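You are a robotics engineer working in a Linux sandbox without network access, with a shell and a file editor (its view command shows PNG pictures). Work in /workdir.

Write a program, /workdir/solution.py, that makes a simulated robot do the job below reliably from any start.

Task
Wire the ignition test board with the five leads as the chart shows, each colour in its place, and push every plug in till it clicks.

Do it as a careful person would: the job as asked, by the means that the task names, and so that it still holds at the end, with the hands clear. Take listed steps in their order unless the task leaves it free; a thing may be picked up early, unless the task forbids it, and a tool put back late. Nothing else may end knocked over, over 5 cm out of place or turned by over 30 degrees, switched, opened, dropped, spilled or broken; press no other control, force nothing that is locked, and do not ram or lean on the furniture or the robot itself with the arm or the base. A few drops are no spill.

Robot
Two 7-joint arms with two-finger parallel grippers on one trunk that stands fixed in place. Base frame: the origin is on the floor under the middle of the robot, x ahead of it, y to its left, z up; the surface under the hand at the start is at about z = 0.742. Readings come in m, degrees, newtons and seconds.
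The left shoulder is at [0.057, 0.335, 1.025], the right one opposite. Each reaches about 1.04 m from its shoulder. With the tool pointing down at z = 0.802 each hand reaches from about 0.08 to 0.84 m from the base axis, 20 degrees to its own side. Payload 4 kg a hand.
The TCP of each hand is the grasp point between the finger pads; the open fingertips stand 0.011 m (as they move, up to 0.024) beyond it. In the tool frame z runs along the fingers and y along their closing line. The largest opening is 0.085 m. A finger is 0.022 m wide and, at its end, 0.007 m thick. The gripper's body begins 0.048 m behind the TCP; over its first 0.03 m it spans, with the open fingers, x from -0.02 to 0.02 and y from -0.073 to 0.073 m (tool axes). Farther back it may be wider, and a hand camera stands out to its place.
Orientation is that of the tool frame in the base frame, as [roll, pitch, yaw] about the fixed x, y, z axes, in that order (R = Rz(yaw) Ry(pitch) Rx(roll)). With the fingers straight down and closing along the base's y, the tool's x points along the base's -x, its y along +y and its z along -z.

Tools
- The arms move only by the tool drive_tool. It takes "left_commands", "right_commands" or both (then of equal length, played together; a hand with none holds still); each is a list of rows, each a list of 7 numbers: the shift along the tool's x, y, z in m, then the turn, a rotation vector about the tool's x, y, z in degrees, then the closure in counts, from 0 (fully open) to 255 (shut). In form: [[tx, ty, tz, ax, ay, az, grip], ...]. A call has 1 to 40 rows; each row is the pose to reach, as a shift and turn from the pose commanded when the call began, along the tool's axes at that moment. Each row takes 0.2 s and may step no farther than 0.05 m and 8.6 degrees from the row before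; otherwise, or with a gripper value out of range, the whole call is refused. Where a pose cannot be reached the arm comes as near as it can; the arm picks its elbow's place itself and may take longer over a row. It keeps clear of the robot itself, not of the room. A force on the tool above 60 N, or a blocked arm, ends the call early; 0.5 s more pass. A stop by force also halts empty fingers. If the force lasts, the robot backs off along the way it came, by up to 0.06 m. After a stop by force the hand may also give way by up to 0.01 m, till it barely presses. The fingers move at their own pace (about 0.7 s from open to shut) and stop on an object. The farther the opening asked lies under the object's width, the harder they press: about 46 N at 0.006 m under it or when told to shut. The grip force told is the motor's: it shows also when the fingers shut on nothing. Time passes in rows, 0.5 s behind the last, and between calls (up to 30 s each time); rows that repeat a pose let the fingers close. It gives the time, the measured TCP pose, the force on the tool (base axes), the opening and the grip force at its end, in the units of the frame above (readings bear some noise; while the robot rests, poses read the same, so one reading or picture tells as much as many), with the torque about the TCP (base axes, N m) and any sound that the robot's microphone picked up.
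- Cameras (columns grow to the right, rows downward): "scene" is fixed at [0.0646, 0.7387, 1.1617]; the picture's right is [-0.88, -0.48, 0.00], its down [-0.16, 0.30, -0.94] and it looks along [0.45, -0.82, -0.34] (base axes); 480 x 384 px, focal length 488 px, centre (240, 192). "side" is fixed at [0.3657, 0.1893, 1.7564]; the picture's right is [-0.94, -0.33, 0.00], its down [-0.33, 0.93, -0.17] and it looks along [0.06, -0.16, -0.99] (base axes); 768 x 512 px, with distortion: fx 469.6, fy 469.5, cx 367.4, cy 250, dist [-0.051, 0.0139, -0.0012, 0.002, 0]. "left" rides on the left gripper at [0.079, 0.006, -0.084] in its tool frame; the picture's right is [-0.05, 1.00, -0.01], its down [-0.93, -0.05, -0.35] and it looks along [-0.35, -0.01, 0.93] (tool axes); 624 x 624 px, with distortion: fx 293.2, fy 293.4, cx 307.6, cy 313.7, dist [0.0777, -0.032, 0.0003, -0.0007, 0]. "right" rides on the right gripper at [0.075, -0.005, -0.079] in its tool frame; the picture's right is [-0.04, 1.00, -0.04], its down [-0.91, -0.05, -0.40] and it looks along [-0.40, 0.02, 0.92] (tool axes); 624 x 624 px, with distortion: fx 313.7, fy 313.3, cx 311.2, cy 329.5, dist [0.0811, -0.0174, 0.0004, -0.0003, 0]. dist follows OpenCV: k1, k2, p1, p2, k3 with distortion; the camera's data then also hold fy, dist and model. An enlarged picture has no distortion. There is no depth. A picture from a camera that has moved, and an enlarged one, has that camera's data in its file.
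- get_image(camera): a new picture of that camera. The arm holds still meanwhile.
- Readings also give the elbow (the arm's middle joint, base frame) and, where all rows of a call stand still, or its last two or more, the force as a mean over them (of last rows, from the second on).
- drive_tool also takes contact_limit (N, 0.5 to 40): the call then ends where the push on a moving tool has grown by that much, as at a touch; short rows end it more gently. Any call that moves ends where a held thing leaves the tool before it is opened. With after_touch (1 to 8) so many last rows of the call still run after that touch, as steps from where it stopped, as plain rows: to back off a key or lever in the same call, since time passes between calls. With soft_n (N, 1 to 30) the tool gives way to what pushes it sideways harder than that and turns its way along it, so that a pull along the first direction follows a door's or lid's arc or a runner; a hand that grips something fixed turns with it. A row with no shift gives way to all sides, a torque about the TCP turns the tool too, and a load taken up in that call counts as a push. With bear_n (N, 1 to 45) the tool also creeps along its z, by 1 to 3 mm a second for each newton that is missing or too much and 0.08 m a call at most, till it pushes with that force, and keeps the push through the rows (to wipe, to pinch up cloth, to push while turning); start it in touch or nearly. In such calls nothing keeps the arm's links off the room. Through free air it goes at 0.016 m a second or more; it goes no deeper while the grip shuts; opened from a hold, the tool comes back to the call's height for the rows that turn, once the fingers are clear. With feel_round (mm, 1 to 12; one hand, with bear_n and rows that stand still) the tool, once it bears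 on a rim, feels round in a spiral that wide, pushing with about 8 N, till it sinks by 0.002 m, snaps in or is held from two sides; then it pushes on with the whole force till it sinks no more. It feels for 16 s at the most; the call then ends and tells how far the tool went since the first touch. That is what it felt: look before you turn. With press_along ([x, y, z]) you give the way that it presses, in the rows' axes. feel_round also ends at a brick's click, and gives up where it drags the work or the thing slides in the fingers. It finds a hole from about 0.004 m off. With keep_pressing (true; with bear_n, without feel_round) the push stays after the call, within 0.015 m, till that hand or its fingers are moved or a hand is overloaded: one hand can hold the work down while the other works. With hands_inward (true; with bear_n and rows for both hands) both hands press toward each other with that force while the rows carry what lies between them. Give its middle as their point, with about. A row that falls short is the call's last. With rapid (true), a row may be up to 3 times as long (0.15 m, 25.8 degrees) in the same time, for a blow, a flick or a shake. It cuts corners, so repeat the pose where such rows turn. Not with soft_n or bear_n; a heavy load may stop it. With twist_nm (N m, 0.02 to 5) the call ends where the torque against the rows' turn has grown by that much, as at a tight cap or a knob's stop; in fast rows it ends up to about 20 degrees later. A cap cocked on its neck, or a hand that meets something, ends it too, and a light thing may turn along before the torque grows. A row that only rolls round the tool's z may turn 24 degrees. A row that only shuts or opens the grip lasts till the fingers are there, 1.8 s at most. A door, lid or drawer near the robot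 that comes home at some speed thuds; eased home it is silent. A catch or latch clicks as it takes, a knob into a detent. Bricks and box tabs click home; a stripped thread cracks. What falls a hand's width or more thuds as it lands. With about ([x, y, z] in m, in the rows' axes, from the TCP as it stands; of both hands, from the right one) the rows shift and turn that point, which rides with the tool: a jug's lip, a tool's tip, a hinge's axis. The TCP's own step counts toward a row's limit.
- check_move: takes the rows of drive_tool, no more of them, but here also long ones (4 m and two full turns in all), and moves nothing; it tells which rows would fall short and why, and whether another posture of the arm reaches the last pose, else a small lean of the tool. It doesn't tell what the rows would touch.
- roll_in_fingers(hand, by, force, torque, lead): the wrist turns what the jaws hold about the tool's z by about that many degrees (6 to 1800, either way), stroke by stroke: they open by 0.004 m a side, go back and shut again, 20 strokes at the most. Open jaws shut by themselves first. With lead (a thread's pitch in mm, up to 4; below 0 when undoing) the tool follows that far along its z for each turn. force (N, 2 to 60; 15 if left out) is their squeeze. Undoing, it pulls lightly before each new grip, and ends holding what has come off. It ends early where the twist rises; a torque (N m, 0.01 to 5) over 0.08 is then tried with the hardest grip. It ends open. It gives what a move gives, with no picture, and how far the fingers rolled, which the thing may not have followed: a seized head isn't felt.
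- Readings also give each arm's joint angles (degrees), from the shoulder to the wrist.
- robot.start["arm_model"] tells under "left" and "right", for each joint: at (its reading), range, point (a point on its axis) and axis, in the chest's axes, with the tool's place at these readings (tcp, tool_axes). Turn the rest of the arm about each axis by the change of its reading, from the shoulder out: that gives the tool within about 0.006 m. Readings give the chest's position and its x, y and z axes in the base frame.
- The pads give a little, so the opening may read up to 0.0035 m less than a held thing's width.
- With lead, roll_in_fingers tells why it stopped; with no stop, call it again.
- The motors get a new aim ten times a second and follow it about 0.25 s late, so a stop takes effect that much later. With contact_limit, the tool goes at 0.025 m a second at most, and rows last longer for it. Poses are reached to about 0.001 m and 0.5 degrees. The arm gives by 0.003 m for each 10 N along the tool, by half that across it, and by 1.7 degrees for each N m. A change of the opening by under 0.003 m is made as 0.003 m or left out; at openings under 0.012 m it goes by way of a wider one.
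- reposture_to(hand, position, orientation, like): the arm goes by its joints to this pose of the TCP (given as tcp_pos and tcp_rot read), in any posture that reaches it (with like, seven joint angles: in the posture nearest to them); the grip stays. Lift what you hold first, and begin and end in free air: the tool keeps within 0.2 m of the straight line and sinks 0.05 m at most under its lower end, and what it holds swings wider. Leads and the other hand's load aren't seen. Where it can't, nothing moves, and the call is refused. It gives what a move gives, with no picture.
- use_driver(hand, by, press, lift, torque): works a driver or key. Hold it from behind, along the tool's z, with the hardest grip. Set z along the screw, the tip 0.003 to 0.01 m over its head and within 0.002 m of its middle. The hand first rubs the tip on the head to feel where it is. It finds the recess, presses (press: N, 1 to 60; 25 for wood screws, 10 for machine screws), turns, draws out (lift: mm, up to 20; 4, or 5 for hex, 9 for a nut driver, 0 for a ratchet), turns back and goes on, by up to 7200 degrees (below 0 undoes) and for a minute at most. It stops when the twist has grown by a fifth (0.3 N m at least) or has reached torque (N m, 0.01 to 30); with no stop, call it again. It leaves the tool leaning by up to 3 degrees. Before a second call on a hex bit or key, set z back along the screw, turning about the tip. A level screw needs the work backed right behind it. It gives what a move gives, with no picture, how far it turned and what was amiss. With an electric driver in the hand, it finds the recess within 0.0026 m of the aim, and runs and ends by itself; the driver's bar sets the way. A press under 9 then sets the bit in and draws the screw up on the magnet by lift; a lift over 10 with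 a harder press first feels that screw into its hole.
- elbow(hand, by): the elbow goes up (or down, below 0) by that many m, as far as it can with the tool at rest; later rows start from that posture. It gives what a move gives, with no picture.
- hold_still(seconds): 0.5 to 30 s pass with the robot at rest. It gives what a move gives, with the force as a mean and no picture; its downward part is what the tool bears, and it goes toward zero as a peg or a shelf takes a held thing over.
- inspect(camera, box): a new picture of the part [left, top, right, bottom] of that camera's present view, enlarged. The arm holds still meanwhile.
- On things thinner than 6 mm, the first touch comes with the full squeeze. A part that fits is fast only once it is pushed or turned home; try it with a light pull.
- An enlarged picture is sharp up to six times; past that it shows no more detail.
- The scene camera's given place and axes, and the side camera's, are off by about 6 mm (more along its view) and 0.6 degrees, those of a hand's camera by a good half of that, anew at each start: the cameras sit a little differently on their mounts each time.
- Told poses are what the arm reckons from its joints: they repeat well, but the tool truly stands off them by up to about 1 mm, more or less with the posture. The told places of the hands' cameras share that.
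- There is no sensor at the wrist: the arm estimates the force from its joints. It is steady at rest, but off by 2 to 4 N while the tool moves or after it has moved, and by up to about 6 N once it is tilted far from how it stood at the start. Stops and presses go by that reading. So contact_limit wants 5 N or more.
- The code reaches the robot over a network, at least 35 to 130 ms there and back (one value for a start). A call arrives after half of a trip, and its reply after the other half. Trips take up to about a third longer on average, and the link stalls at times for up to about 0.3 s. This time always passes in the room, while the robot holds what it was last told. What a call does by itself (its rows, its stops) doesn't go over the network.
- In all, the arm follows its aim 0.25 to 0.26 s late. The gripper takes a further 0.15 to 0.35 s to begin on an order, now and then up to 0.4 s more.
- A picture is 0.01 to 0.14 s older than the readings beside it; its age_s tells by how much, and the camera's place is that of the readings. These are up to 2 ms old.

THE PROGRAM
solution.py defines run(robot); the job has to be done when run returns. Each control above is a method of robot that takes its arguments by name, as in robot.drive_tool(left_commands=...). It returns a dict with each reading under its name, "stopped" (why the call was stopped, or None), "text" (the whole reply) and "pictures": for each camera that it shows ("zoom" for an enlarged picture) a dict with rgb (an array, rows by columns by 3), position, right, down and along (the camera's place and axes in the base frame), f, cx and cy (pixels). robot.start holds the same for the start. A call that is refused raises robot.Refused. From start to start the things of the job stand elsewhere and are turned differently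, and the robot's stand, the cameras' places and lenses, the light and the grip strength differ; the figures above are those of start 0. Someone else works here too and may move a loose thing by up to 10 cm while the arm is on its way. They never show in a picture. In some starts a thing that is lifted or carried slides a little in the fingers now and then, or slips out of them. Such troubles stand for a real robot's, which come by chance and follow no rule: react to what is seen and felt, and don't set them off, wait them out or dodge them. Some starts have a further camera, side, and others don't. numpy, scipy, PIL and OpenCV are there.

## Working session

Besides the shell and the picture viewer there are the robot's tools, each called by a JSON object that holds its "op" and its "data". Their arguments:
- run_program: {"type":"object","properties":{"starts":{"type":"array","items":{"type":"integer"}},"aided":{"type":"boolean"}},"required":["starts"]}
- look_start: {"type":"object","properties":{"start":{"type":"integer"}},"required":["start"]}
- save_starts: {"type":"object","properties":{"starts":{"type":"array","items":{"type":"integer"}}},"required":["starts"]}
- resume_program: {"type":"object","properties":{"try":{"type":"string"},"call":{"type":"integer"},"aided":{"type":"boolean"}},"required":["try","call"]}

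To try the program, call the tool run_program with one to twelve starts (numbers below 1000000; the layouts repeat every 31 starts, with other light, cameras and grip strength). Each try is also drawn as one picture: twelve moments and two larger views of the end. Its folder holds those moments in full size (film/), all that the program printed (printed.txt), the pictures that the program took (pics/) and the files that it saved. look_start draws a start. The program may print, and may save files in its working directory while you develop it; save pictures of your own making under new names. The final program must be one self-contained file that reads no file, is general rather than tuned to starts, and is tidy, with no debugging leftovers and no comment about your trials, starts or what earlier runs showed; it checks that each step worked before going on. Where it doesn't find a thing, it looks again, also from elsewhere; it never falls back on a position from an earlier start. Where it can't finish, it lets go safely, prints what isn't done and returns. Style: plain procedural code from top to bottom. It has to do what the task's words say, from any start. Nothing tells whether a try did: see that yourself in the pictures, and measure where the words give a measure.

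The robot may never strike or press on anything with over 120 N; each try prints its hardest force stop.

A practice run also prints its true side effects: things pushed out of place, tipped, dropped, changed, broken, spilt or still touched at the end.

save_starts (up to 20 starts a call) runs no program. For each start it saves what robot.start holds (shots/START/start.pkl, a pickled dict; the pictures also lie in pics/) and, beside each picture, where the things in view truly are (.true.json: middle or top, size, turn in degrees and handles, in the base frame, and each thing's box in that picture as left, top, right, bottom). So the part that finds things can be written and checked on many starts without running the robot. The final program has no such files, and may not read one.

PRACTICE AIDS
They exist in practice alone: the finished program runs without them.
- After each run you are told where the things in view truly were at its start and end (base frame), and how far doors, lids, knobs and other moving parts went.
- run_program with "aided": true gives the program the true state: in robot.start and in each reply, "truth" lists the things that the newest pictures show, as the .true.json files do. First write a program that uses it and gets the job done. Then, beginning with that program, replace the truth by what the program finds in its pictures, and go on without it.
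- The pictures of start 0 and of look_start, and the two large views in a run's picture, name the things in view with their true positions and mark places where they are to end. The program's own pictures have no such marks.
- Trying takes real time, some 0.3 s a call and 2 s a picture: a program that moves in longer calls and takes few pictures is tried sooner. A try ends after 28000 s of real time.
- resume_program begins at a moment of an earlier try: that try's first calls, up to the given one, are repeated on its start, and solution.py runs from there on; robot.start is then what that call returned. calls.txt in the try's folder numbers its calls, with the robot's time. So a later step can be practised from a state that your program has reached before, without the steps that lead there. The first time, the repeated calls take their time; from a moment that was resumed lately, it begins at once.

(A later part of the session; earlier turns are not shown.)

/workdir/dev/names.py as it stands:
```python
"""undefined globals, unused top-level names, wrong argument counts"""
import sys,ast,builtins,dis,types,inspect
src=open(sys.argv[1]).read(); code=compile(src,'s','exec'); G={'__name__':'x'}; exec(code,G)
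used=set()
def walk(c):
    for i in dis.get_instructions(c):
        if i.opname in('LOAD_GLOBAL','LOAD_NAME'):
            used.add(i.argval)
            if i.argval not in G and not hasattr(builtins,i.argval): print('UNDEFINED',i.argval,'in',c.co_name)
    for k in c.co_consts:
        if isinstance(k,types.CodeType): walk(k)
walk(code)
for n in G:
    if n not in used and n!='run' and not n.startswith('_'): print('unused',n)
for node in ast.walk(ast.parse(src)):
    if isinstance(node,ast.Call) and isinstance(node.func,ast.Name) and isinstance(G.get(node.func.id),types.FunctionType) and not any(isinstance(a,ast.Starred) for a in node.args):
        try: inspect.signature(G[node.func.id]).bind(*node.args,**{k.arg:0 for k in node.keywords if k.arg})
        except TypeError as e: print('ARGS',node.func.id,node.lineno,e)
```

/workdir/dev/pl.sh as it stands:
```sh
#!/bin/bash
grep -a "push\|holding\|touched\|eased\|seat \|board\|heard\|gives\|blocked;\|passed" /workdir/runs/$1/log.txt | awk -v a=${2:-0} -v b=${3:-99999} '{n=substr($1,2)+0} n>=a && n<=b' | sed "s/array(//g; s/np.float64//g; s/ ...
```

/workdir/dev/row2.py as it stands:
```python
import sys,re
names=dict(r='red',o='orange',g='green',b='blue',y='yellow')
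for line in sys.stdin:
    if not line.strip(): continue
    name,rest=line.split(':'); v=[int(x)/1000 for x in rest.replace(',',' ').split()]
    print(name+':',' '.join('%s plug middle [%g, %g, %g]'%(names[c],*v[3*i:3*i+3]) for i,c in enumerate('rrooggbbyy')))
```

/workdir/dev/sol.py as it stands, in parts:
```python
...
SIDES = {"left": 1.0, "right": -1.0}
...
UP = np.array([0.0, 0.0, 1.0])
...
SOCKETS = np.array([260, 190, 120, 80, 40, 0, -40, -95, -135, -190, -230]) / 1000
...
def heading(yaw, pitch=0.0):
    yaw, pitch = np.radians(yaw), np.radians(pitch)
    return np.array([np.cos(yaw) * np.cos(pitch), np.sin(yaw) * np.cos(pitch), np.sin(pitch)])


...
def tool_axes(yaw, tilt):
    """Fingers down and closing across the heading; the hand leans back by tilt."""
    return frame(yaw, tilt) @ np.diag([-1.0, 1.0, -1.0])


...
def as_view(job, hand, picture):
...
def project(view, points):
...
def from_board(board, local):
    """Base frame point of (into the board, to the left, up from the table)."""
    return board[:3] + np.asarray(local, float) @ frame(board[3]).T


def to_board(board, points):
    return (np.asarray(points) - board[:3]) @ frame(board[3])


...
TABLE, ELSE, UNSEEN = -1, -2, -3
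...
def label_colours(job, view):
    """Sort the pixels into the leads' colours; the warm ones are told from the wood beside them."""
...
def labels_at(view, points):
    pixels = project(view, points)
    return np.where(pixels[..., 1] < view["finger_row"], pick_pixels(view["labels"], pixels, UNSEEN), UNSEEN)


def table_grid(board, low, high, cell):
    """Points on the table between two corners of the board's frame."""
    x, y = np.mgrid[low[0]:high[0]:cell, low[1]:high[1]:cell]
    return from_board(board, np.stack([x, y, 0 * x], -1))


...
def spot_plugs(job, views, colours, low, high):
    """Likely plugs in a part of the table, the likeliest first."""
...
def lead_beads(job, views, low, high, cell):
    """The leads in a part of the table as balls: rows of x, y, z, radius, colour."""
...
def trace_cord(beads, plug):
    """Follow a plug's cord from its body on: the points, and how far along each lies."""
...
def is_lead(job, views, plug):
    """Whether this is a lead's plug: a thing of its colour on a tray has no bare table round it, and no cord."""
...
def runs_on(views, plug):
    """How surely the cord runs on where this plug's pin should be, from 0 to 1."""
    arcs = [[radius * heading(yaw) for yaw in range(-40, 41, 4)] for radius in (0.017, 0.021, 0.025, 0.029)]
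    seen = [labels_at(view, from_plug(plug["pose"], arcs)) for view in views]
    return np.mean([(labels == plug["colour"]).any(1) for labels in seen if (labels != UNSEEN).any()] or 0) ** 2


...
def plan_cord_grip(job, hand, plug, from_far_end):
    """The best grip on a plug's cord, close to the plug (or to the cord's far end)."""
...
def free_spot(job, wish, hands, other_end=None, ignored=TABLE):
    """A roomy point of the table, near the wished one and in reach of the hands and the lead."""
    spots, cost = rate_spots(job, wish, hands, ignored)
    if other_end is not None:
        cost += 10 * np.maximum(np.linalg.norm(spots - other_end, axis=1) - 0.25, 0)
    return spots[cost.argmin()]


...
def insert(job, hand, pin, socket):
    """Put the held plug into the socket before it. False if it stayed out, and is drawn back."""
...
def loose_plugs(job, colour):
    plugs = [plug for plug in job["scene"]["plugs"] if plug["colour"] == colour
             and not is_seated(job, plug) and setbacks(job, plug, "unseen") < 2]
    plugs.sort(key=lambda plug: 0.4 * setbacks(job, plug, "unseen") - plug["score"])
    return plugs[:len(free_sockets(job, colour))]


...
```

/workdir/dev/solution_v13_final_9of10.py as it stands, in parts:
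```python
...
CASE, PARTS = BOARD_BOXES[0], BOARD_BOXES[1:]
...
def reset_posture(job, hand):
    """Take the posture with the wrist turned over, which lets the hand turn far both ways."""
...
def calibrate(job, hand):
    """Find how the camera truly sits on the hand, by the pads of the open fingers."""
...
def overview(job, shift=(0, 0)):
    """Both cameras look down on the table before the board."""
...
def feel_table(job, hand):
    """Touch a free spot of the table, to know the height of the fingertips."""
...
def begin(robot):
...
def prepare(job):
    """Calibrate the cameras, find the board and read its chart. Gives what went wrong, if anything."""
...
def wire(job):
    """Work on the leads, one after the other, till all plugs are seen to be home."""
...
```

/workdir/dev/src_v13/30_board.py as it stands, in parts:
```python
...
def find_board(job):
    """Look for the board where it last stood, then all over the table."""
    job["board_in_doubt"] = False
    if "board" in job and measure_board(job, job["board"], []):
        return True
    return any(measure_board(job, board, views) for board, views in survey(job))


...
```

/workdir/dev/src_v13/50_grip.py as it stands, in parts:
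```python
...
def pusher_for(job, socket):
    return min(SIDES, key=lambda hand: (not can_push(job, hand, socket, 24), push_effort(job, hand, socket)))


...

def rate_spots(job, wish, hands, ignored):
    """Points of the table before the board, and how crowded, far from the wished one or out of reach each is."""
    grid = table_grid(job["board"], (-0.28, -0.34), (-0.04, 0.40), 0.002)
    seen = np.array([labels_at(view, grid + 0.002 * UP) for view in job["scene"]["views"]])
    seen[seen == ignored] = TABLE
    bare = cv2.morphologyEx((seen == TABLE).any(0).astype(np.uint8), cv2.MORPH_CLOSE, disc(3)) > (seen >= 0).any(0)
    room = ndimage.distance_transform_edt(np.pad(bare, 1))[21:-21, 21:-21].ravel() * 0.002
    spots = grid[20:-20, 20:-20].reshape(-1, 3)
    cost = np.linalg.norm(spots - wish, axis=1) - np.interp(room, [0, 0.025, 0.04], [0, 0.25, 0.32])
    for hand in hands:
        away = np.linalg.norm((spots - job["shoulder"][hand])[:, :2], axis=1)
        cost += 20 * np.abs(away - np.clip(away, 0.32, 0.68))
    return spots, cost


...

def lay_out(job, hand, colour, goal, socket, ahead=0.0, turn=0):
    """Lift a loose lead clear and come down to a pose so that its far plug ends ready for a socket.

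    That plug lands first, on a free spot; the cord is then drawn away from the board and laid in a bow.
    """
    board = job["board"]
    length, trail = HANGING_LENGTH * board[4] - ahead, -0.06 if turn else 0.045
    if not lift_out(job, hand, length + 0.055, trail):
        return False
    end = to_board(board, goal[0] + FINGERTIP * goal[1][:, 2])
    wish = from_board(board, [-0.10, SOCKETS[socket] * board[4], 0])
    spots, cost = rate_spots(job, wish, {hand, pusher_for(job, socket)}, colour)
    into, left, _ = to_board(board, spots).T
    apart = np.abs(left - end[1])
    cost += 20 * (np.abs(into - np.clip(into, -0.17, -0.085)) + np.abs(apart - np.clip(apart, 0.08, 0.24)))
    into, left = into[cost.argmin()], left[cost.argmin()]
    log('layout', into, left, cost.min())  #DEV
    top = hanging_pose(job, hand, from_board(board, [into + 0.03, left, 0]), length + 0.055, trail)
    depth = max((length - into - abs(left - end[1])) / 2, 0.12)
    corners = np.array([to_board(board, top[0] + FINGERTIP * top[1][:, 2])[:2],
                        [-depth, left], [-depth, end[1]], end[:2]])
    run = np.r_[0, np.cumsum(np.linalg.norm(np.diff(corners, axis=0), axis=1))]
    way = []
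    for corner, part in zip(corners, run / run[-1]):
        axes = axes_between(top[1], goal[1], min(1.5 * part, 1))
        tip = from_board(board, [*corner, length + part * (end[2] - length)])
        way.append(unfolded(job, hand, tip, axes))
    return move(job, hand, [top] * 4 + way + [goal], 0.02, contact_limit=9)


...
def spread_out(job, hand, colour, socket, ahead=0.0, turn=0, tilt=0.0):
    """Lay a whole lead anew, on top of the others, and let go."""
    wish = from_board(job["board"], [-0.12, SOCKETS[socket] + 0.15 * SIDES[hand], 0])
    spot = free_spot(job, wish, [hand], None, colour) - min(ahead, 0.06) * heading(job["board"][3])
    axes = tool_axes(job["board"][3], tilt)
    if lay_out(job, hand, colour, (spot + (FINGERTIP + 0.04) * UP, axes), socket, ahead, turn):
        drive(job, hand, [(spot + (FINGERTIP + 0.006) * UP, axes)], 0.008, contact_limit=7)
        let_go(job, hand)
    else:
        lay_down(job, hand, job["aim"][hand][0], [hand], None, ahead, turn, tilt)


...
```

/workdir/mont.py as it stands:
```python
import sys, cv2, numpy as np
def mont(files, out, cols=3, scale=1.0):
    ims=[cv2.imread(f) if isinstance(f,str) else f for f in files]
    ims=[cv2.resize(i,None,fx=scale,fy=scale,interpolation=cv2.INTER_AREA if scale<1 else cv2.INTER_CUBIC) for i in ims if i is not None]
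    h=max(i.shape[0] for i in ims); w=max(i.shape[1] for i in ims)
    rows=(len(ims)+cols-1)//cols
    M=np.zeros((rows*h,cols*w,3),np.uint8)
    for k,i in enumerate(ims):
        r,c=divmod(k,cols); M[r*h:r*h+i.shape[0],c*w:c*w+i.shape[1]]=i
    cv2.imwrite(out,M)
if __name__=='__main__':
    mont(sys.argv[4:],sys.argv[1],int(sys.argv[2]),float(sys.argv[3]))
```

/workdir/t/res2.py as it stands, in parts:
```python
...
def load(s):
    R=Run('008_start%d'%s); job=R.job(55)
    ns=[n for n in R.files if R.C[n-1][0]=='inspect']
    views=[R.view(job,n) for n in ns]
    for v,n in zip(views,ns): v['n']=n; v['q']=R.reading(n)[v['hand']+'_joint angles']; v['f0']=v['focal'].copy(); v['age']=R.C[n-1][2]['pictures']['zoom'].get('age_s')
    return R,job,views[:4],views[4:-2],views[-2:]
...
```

```bash
cd /workdir && cat > dev/off3003.py <<'E'
import sys,json; sys.path.insert(0,'dev')
from rp import *
from sol import *
d='runs/067_start3003/pics/'
yaw=-11.8; size=1.075
board=np.r_[np.array([0.682,-0.076])+0.014*heading(yaw)[:2],0.7335,yaw,size]
job={'board':board,'correction':{h:np.zeros(6) for h in SIDES},'wood':np.array([120.,100,70]),'shoulder':{'left':np.array([.057,.335,1.025]),'right':np.array([.057,-.335,1.025])},'setbacks':[],'seated':{0:2,2:2,5:3,9:3,6:1,7:1},'chart':dict(yellow=[0,2],blue=[1,3],green=[5,9],orange=[6,7],red=[8,10]),'tip_offset':{'left':0,'right':0}}
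def view(name,hand):
    c=json.load(open(d+name+'.json')); c['rgb']=cv2.imread(d+name+'.png')[:,:,::-1].copy()
    ax=tool_axes(yaw,6)
    job['reading']={hand+'_tcp_pos':c['position']-ax@[0.077,0,-0.082],hand+'_tcp_rot':Rotation.from_matrix(ax).as_euler('xyz',degrees=True),hand+'_width':0.085}
    return label_colours(job,as_view(job,hand,c))
def scene(n):
    views=[view('%03d_left'%(n-1),'left'),view('%03d_right'%n,'right')]
    low, high = (-0.44, -0.50), (0.05, 0.56)
    sc = job["scene"] = {"views": views, "beads": lead_beads(job, views, low, high, 0.0015)}
    sc["plugs"] = [p for p in spot_plugs(job, views, range(5), low, high) if is_lead(job, views, p)]
    for plug in sc["plugs"]:
        plug["score"] += 4 * min(trace_cord(sc["beads"], plug)[1][-1], 0.1) - 0.3 * runs_on(views, plug)
if __name__=='__main__':
    scene(630)
    for p in loose_plugs(job,0):
        print(to_board(board,p['pose'][:3]),p['pose'][3])
        for h in SIDES:
            g=plan_cord_grip(job,h,p,False); print(h,g and {k:v for k,v in g.items() if k!='axes'})
    for hand in SIDES:
      for socket in (8,10):
        wish = from_board(board, [-0.12, SOCKETS[socket] + 0.15 * SIDES[hand], 0])
        print(hand,socket,to_board(board,free_spot(job, wish, [hand], None, 0)))
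    grid = table_grid(board, (-0.34, -0.40), (-0.0, 0.40), 0.001)
    ims=[]
    for v in job['scene']['views']:
        L=labels_at(v,grid+0.002*UP); uv=project(v,grid).astype('f'); im=cv2.remap(v['rgb'][:,:,::-1],uv[...,0],uv[...,1],1); im2=im.copy(); im2[L==TABLE]=(0,90,0)
        ims.append(np.hstack([im[::-1,::-1],im2[::-1,::-1]]))
    z=np.hstack([cv2.resize(cv2.imread(d+'%d_zoom.png'%n),(266,266)) for n in (637,639,641,644,646,648)])
    cv2.imwrite('v/a.png',np.vstack([ims[1][:,:1596],z]))
E
python3 dev/off3003.py | sed 's/np.float64//g; s/\(\.[0-9][0-9][0-9]\)[0-9]*/\1/g'
```

```text
[-0.156  -0.004   0.006] -101.800
left {'cost': (4.671), 'blocked': (0.553), 'tip': array([0.531, 0.014, 0.733]), 'opening': 0.017, 'ahead': (0.069), 'turn': 0, 'hand': 'left'}
right {'cost': (4.729), 'blocked': (0.553), 'tip': array([0.531, 0.014, 0.733]), 'opening': 0.017, 'ahead': (0.069), 'turn': 0, 'hand': 'right'}
[-0.162  -0.136   0.006] -56.800
left {'cost': (3.679), 'blocked': (0.116), 'tip': array([ 0.491, -0.155 ,  0.733]), 'opening': 0.017, 'ahead': (0.030), 'turn': 0, 'hand': 'left'}
right {'cost': (3.023), 'blocked': (0.116), 'tip': array([ 0.491, -0.155 ,  0.733]), 'opening': 0.017, 'ahead': (0.030), 'turn': 0, 'hand': 'right'}
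left 8 [-0.116  0.004  0.   ]
left 10 [-0.14 -0.02  0.  ]
right 8 [-0.12 -0.28  0.  ]
right 10 [-0.12 -0.28  0.  ]
```

View /workdir/v/a.png

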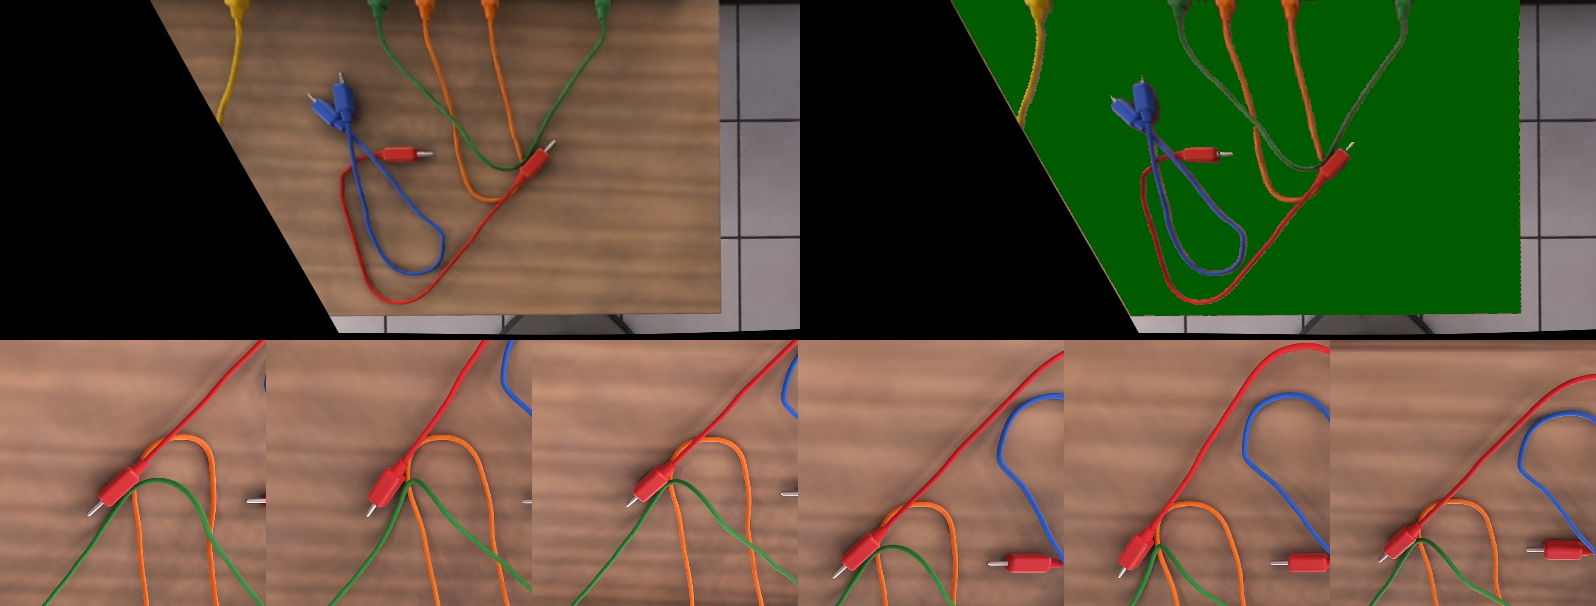

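```bash
cd /workdir && grep -n "rate_spots\|free_spot\|lay_out(" src/*.py | cut -c1-170 && python3 - <<'E'
def sub(f,a,b):
    s=open(f).read(); assert s.count(a)==1,(f,a,s.count(a)); open(f,'w').write(s.replace(a,b))
f='src/50_grip.py'
sub(f,'''def rate_spots(job, wish, hands, ignored):
    """Points of the table before the board, and how crowded, far from the wished one or out of reach each is."""
''','''def rate_spots(job, wish, hands, ignored, loose):
    """Points of the table before the board, and how crowded, far from the wished one or out of reach each is.

    The table may end with the board, so a lead that is left loose keeps well inside the board's ends.
    """
''')
sub(f,'''    for hand in hands:
        away = np''','''    left, margin = to_board(job["board"], spots)[:, 1], 0.08 if loose else 0.015
    cost += 20 * np.abs(left - np.clip(left, *CASE[:, 1] * job["board"][4] + [margin, -margin]))
    for hand in hands:
        away = np''')
sub(f,'rate_spots(job, wish, hands, ignored)\n','rate_spots(job, wish, hands, ignored, other_end is None)\n')
sub(f,'def lay_out(job, hand, colour, goal, socket, ahead=0.0, turn=0):','def lay_out(job, hand, colour, goal, socket, ahead=0.0, turn=0, loose=False):')
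sub(f,'pusher_for(job, socket)}, colour)','pusher_for(job, socket)}, colour, loose)')
sub(f,'axes), socket, ahead, turn):','axes), socket, ahead, turn, loose=True):')
E
cat > t/x.py <<'E'
def run(robot):
    r = robot.drive_tool(left_commands=[[0,0,0,0,0,0,0]])
    import pickle
    robot.start.setdefault('arm_model', {'left': {'point': [0, [0.057, 0.335, 0.0]]}, 'right': {'point': [0, [0.057, -0.335, 0.0]]}})
    job = begin(robot)
    print(prepare(job))
    job['seated'] = {0: 2, 2: 2, 5: 3, 9: 3, 6: 1, 7: 1}; job['home'] = set(job['seated'])
    wire(job)
    print(job['home'])
E
./test.sh t/x.py; python3 dev/off3003.py | tail -4; sed -n 576,580p runs/067_start3003/calls.txt
```

```text
src/50_grip.py:136:    spot = free_spot(job, from_board(job["board"], [-0.13, 0.12 * SIDES[hand], 0]), [hand])
src/50_grip.py:150:def rate_spots(job, wish, hands, ignored):
src/50_grip.py:165:def free_spot(job, wish, hands, other_end=None, ignored=TABLE):
src/50_grip.py:167:    spots, cost = rate_spots(job, wish, hands, ignored)
src/50_grip.py:327:def lay_out(job, hand, colour, goal, socket, ahead=0.0, turn=0):
src/50_grip.py:338:    spots, cost = rate_spots(job, wish, {hand, pusher_for(job, socket)}, colour)
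src/50_grip.py:360:    spot = free_spot(job, wish, hands, other_end)
src/50_grip.py:384:    spot = free_spot(job, wish, [hand], None, colour) - min(ahead, 0.06) * heading(job["board"][3])
src/50_grip.py:386:    if lay_out(job, hand, colour, (spot + (FINGERTIP + 0.04) * UP, axes), socket, ahead, turn):
src/60_insert.py:256:    arrived = (other_end is None and lay_out(job, hand, held["colour"], goal, far_socket)
left 8 [-0.116  0.004  0.   ]
left 10 [-0.14 -0.02  0.  ]
right 8 [-0.12  -0.204  0.   ]
right 10 [-0.12  -0.204  0.   ]
576 1059.2 s drive_tool
577 1059.3 s check_move
578 1061.4 s drive_tool
579 1061.4 s get_image
580 1061.6 s get_image
```

{"op": "resume_program", "data": {"try": "067_start3003", "call": 578, "aided": true}}

```text
start 3003: the program crashed; ended at 1121 s after 65 calls; force stops 0; side effects: none; picture: runs/068_start3003/film.png
truly, at the start (base frame, m): red lead middle [0.504, 0.036, 0.736]; red plug middle [0.614, 0.026, 0.74], turned -81.0 degrees; red plug middle [0.617, 0.001, 0.74], turned -105.0 degrees; orange lead middle [0.406, -0.176, 0.736]; orange plug middle [0.476, -0.156, 0.74], turned -152.0 degrees; orange plug middle [0.531, -0.26, 0.74], turned -119.0 degrees; green lead middle [0.499, 0.319, 0.736]; green plug middle [0.567, 0.261, 0.74], turned -165.0 degrees; green plug middle [0.574, 0.209, 0.74], turned -131.0 degrees; blue lead middle [0.534, -0.069, 0.736]; blue plug middle [0.651, -0.058, 0.74], turned -82.0 degrees; blue plug middle [0.642, -0.119, 0.74], turned -109.0 degrees; yellow lead middle [0.462, 0.112, 0.736]; yellow plug middle [0.566, 0.164, 0.74], turned -80.0 degrees; yellow plug middle [0.586, 0.074, 0.74], turned -91.0 degrees; ignition test board middle [0.763, -0.066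, 0.819], turned -102.0 degrees
truly, at the end (base frame, m): red lead middle [0.458, -0.042, 0.74]; red plug middle [0.537, -0.056, 0.741], turned -100.0 degrees; red plug middle [0.504, -0.182, 0.742], turned -143.0 degrees; orange lead middle [0.555, -0.137, 0.746]; orange plug middle [0.674, -0.118, 0.766], turned -102.0 degrees; orange plug middle [0.661, -0.176, 0.766], turned -102.0 degrees; green lead middle [0.565, -0.159, 0.756]; green plug middle [0.64, -0.276, 0.766], turned 114.0 degrees; green plug middle [0.682, -0.076, 0.766], turned -102.0 degrees; blue lead middle [0.492, -0.032, 0.743]; blue plug middle [0.604, -0.01, 0.742], turned -87.0 degrees; blue plug middle [0.593, 0.01, 0.741], turned -53.0 degrees; yellow lead middle [0.619, 0.152, 0.748]; yellow plug middle [0.74, 0.197, 0.766], turned -102.0 degrees; yellow plug middle [0.709, 0.05, 0.766], turned -102.0 degrees; dowel sleeve middle [0.608, 0.512, 0.75], turned -44.0 degrees
the board's sockets were not found
Traceback (most recent call last):
  File "solution.py", line 2039, in run
    _run(proxy)
    ~~~~^^^^^^^
  File "solution.py", line 2004, in run
    wire(job)
    ~~~~^^^^^
  File "solution.py", line 1966, in wire
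    unfinished = [colour for colour in range(len(COLOURS)) if free_sockets(job, colour)]
                                                              ~~~~~~~~~~~~^^^^^^^^^^^^^
  File "solution.py", line 1850, in free_sockets
    return [socket for socket in job["chart"][COLOURS[colour]] if socket not in job["seated"]]
                                 ~~~^^^^^^^^^
KeyError: 'chart'
```

```bash
cd /workdir; sed -n '/^def find_board/,/^def /p' src/30_board.py; cat > t/x.py <<'E'
def run(robot):
    robot.start.setdefault('arm_model', {'left': {'point': [0, [0.057, 0.335, 0.0]]}, 'right': {'point': [0, [0.057, -0.335, 0.0]]}})
    job = begin(robot)
    job['seated'] = {0: 2, 2: 2, 5: 3, 9: 3, 6: 1, 7: 1}; job['home'] = set(job['seated'])
    job['board'] = np.r_[np.array([0.682, -0.076]) + 0.014 * heading(-11.8)[:2], 0.7335, -11.8, 1.075]
    job['table'] = 0.7335
    job['chart'] = dict(yellow=[0, 2], blue=[1, 3], green=[5, 9], orange=[6, 7], red=[8, 10])
    for hand in SIDES:
        reset_posture(job, hand); print(calibrate(job, hand))
    print(find_board(job), job['board'])
    overview(job)
    for hand in SIDES:
        feel_table(job, hand)
    wire(job)
    print(job['home'])
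E
./test.sh t/x.py
```

```text
def find_board(job):
    """Look for the board where it last stood, then all over the table."""
    job["board_in_doubt"] = False
    if "board" in job and measure_board(job, job["board"], []):
        return True
    return any(measure_board(job, board, views) for board, views in survey(job))


def board_stands(job):
```

{"op": "resume_program", "data": {"try": "067_start3003", "call": 578, "aided": true}}

```text
start 3003: the program ran to its end; ended at 1522 s after 289 calls; force stops 0; side effects: none; picture: runs/069_start3003/film.png
truly, at the start (base frame, m): red lead middle [0.504, 0.036, 0.736]; red plug middle [0.614, 0.026, 0.74], turned -81.0 degrees; red plug middle [0.617, 0.001, 0.74], turned -105.0 degrees; orange lead middle [0.406, -0.176, 0.736]; orange plug middle [0.476, -0.156, 0.74], turned -152.0 degrees; orange plug middle [0.531, -0.26, 0.74], turned -119.0 degrees; green lead middle [0.499, 0.319, 0.736]; green plug middle [0.567, 0.261, 0.74], turned -165.0 degrees; green plug middle [0.574, 0.209, 0.74], turned -131.0 degrees; blue lead middle [0.534, -0.069, 0.736]; blue plug middle [0.651, -0.058, 0.74], turned -82.0 degrees; blue plug middle [0.642, -0.119, 0.74], turned -109.0 degrees; yellow lead middle [0.462, 0.112, 0.736]; yellow plug middle [0.566, 0.164, 0.74], turned -80.0 degrees; yellow plug middle [0.586, 0.074, 0.74], turned -91.0 degrees; ignition test board middle [0.763, -0.066, 0.819], turned -102.0 degrees
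truly, at the end (base frame, m): red lead middle [0.533, -0.247, 0.75]; red plug middle [0.652, -0.218, 0.766], turned -101.0 degrees; red plug middle [0.631, -0.319, 0.766], turned -102.0 degrees; orange lead middle [0.554, -0.137, 0.747]; orange plug middle [0.674, -0.118, 0.766], turned -102.0 degrees; orange plug middle [0.661, -0.176, 0.766], turned -102.0 degrees; green lead middle [0.564, -0.159, 0.756]; green plug middle [0.64, -0.276, 0.766], turned 92.0 degrees; green plug middle [0.682, -0.076, 0.766], turned -102.0 degrees; blue lead middle [0.615, 0.098, 0.761]; blue plug middle [0.7, 0.008, 0.766], turned -102.0 degrees; blue plug middle [0.725, 0.124, 0.766], turned 75.0 degrees; yellow lead middle [0.619, 0.152, 0.747]; yellow plug middle [0.74, 0.197, 0.766], turned -102.0 degrees; yellow plug middle [0.709, 0.05, 0.766], turned -102.0 degrees; ignition test board middle [0.763, -0.066, 0.819], turned -102.0 degrees
True
True
True [  0.69410866  -0.07870385   0.7335     -11.96689373   1.075     ]
{0, 1, 2, 3, 5, 6, 7, 8, 9, 10}
```

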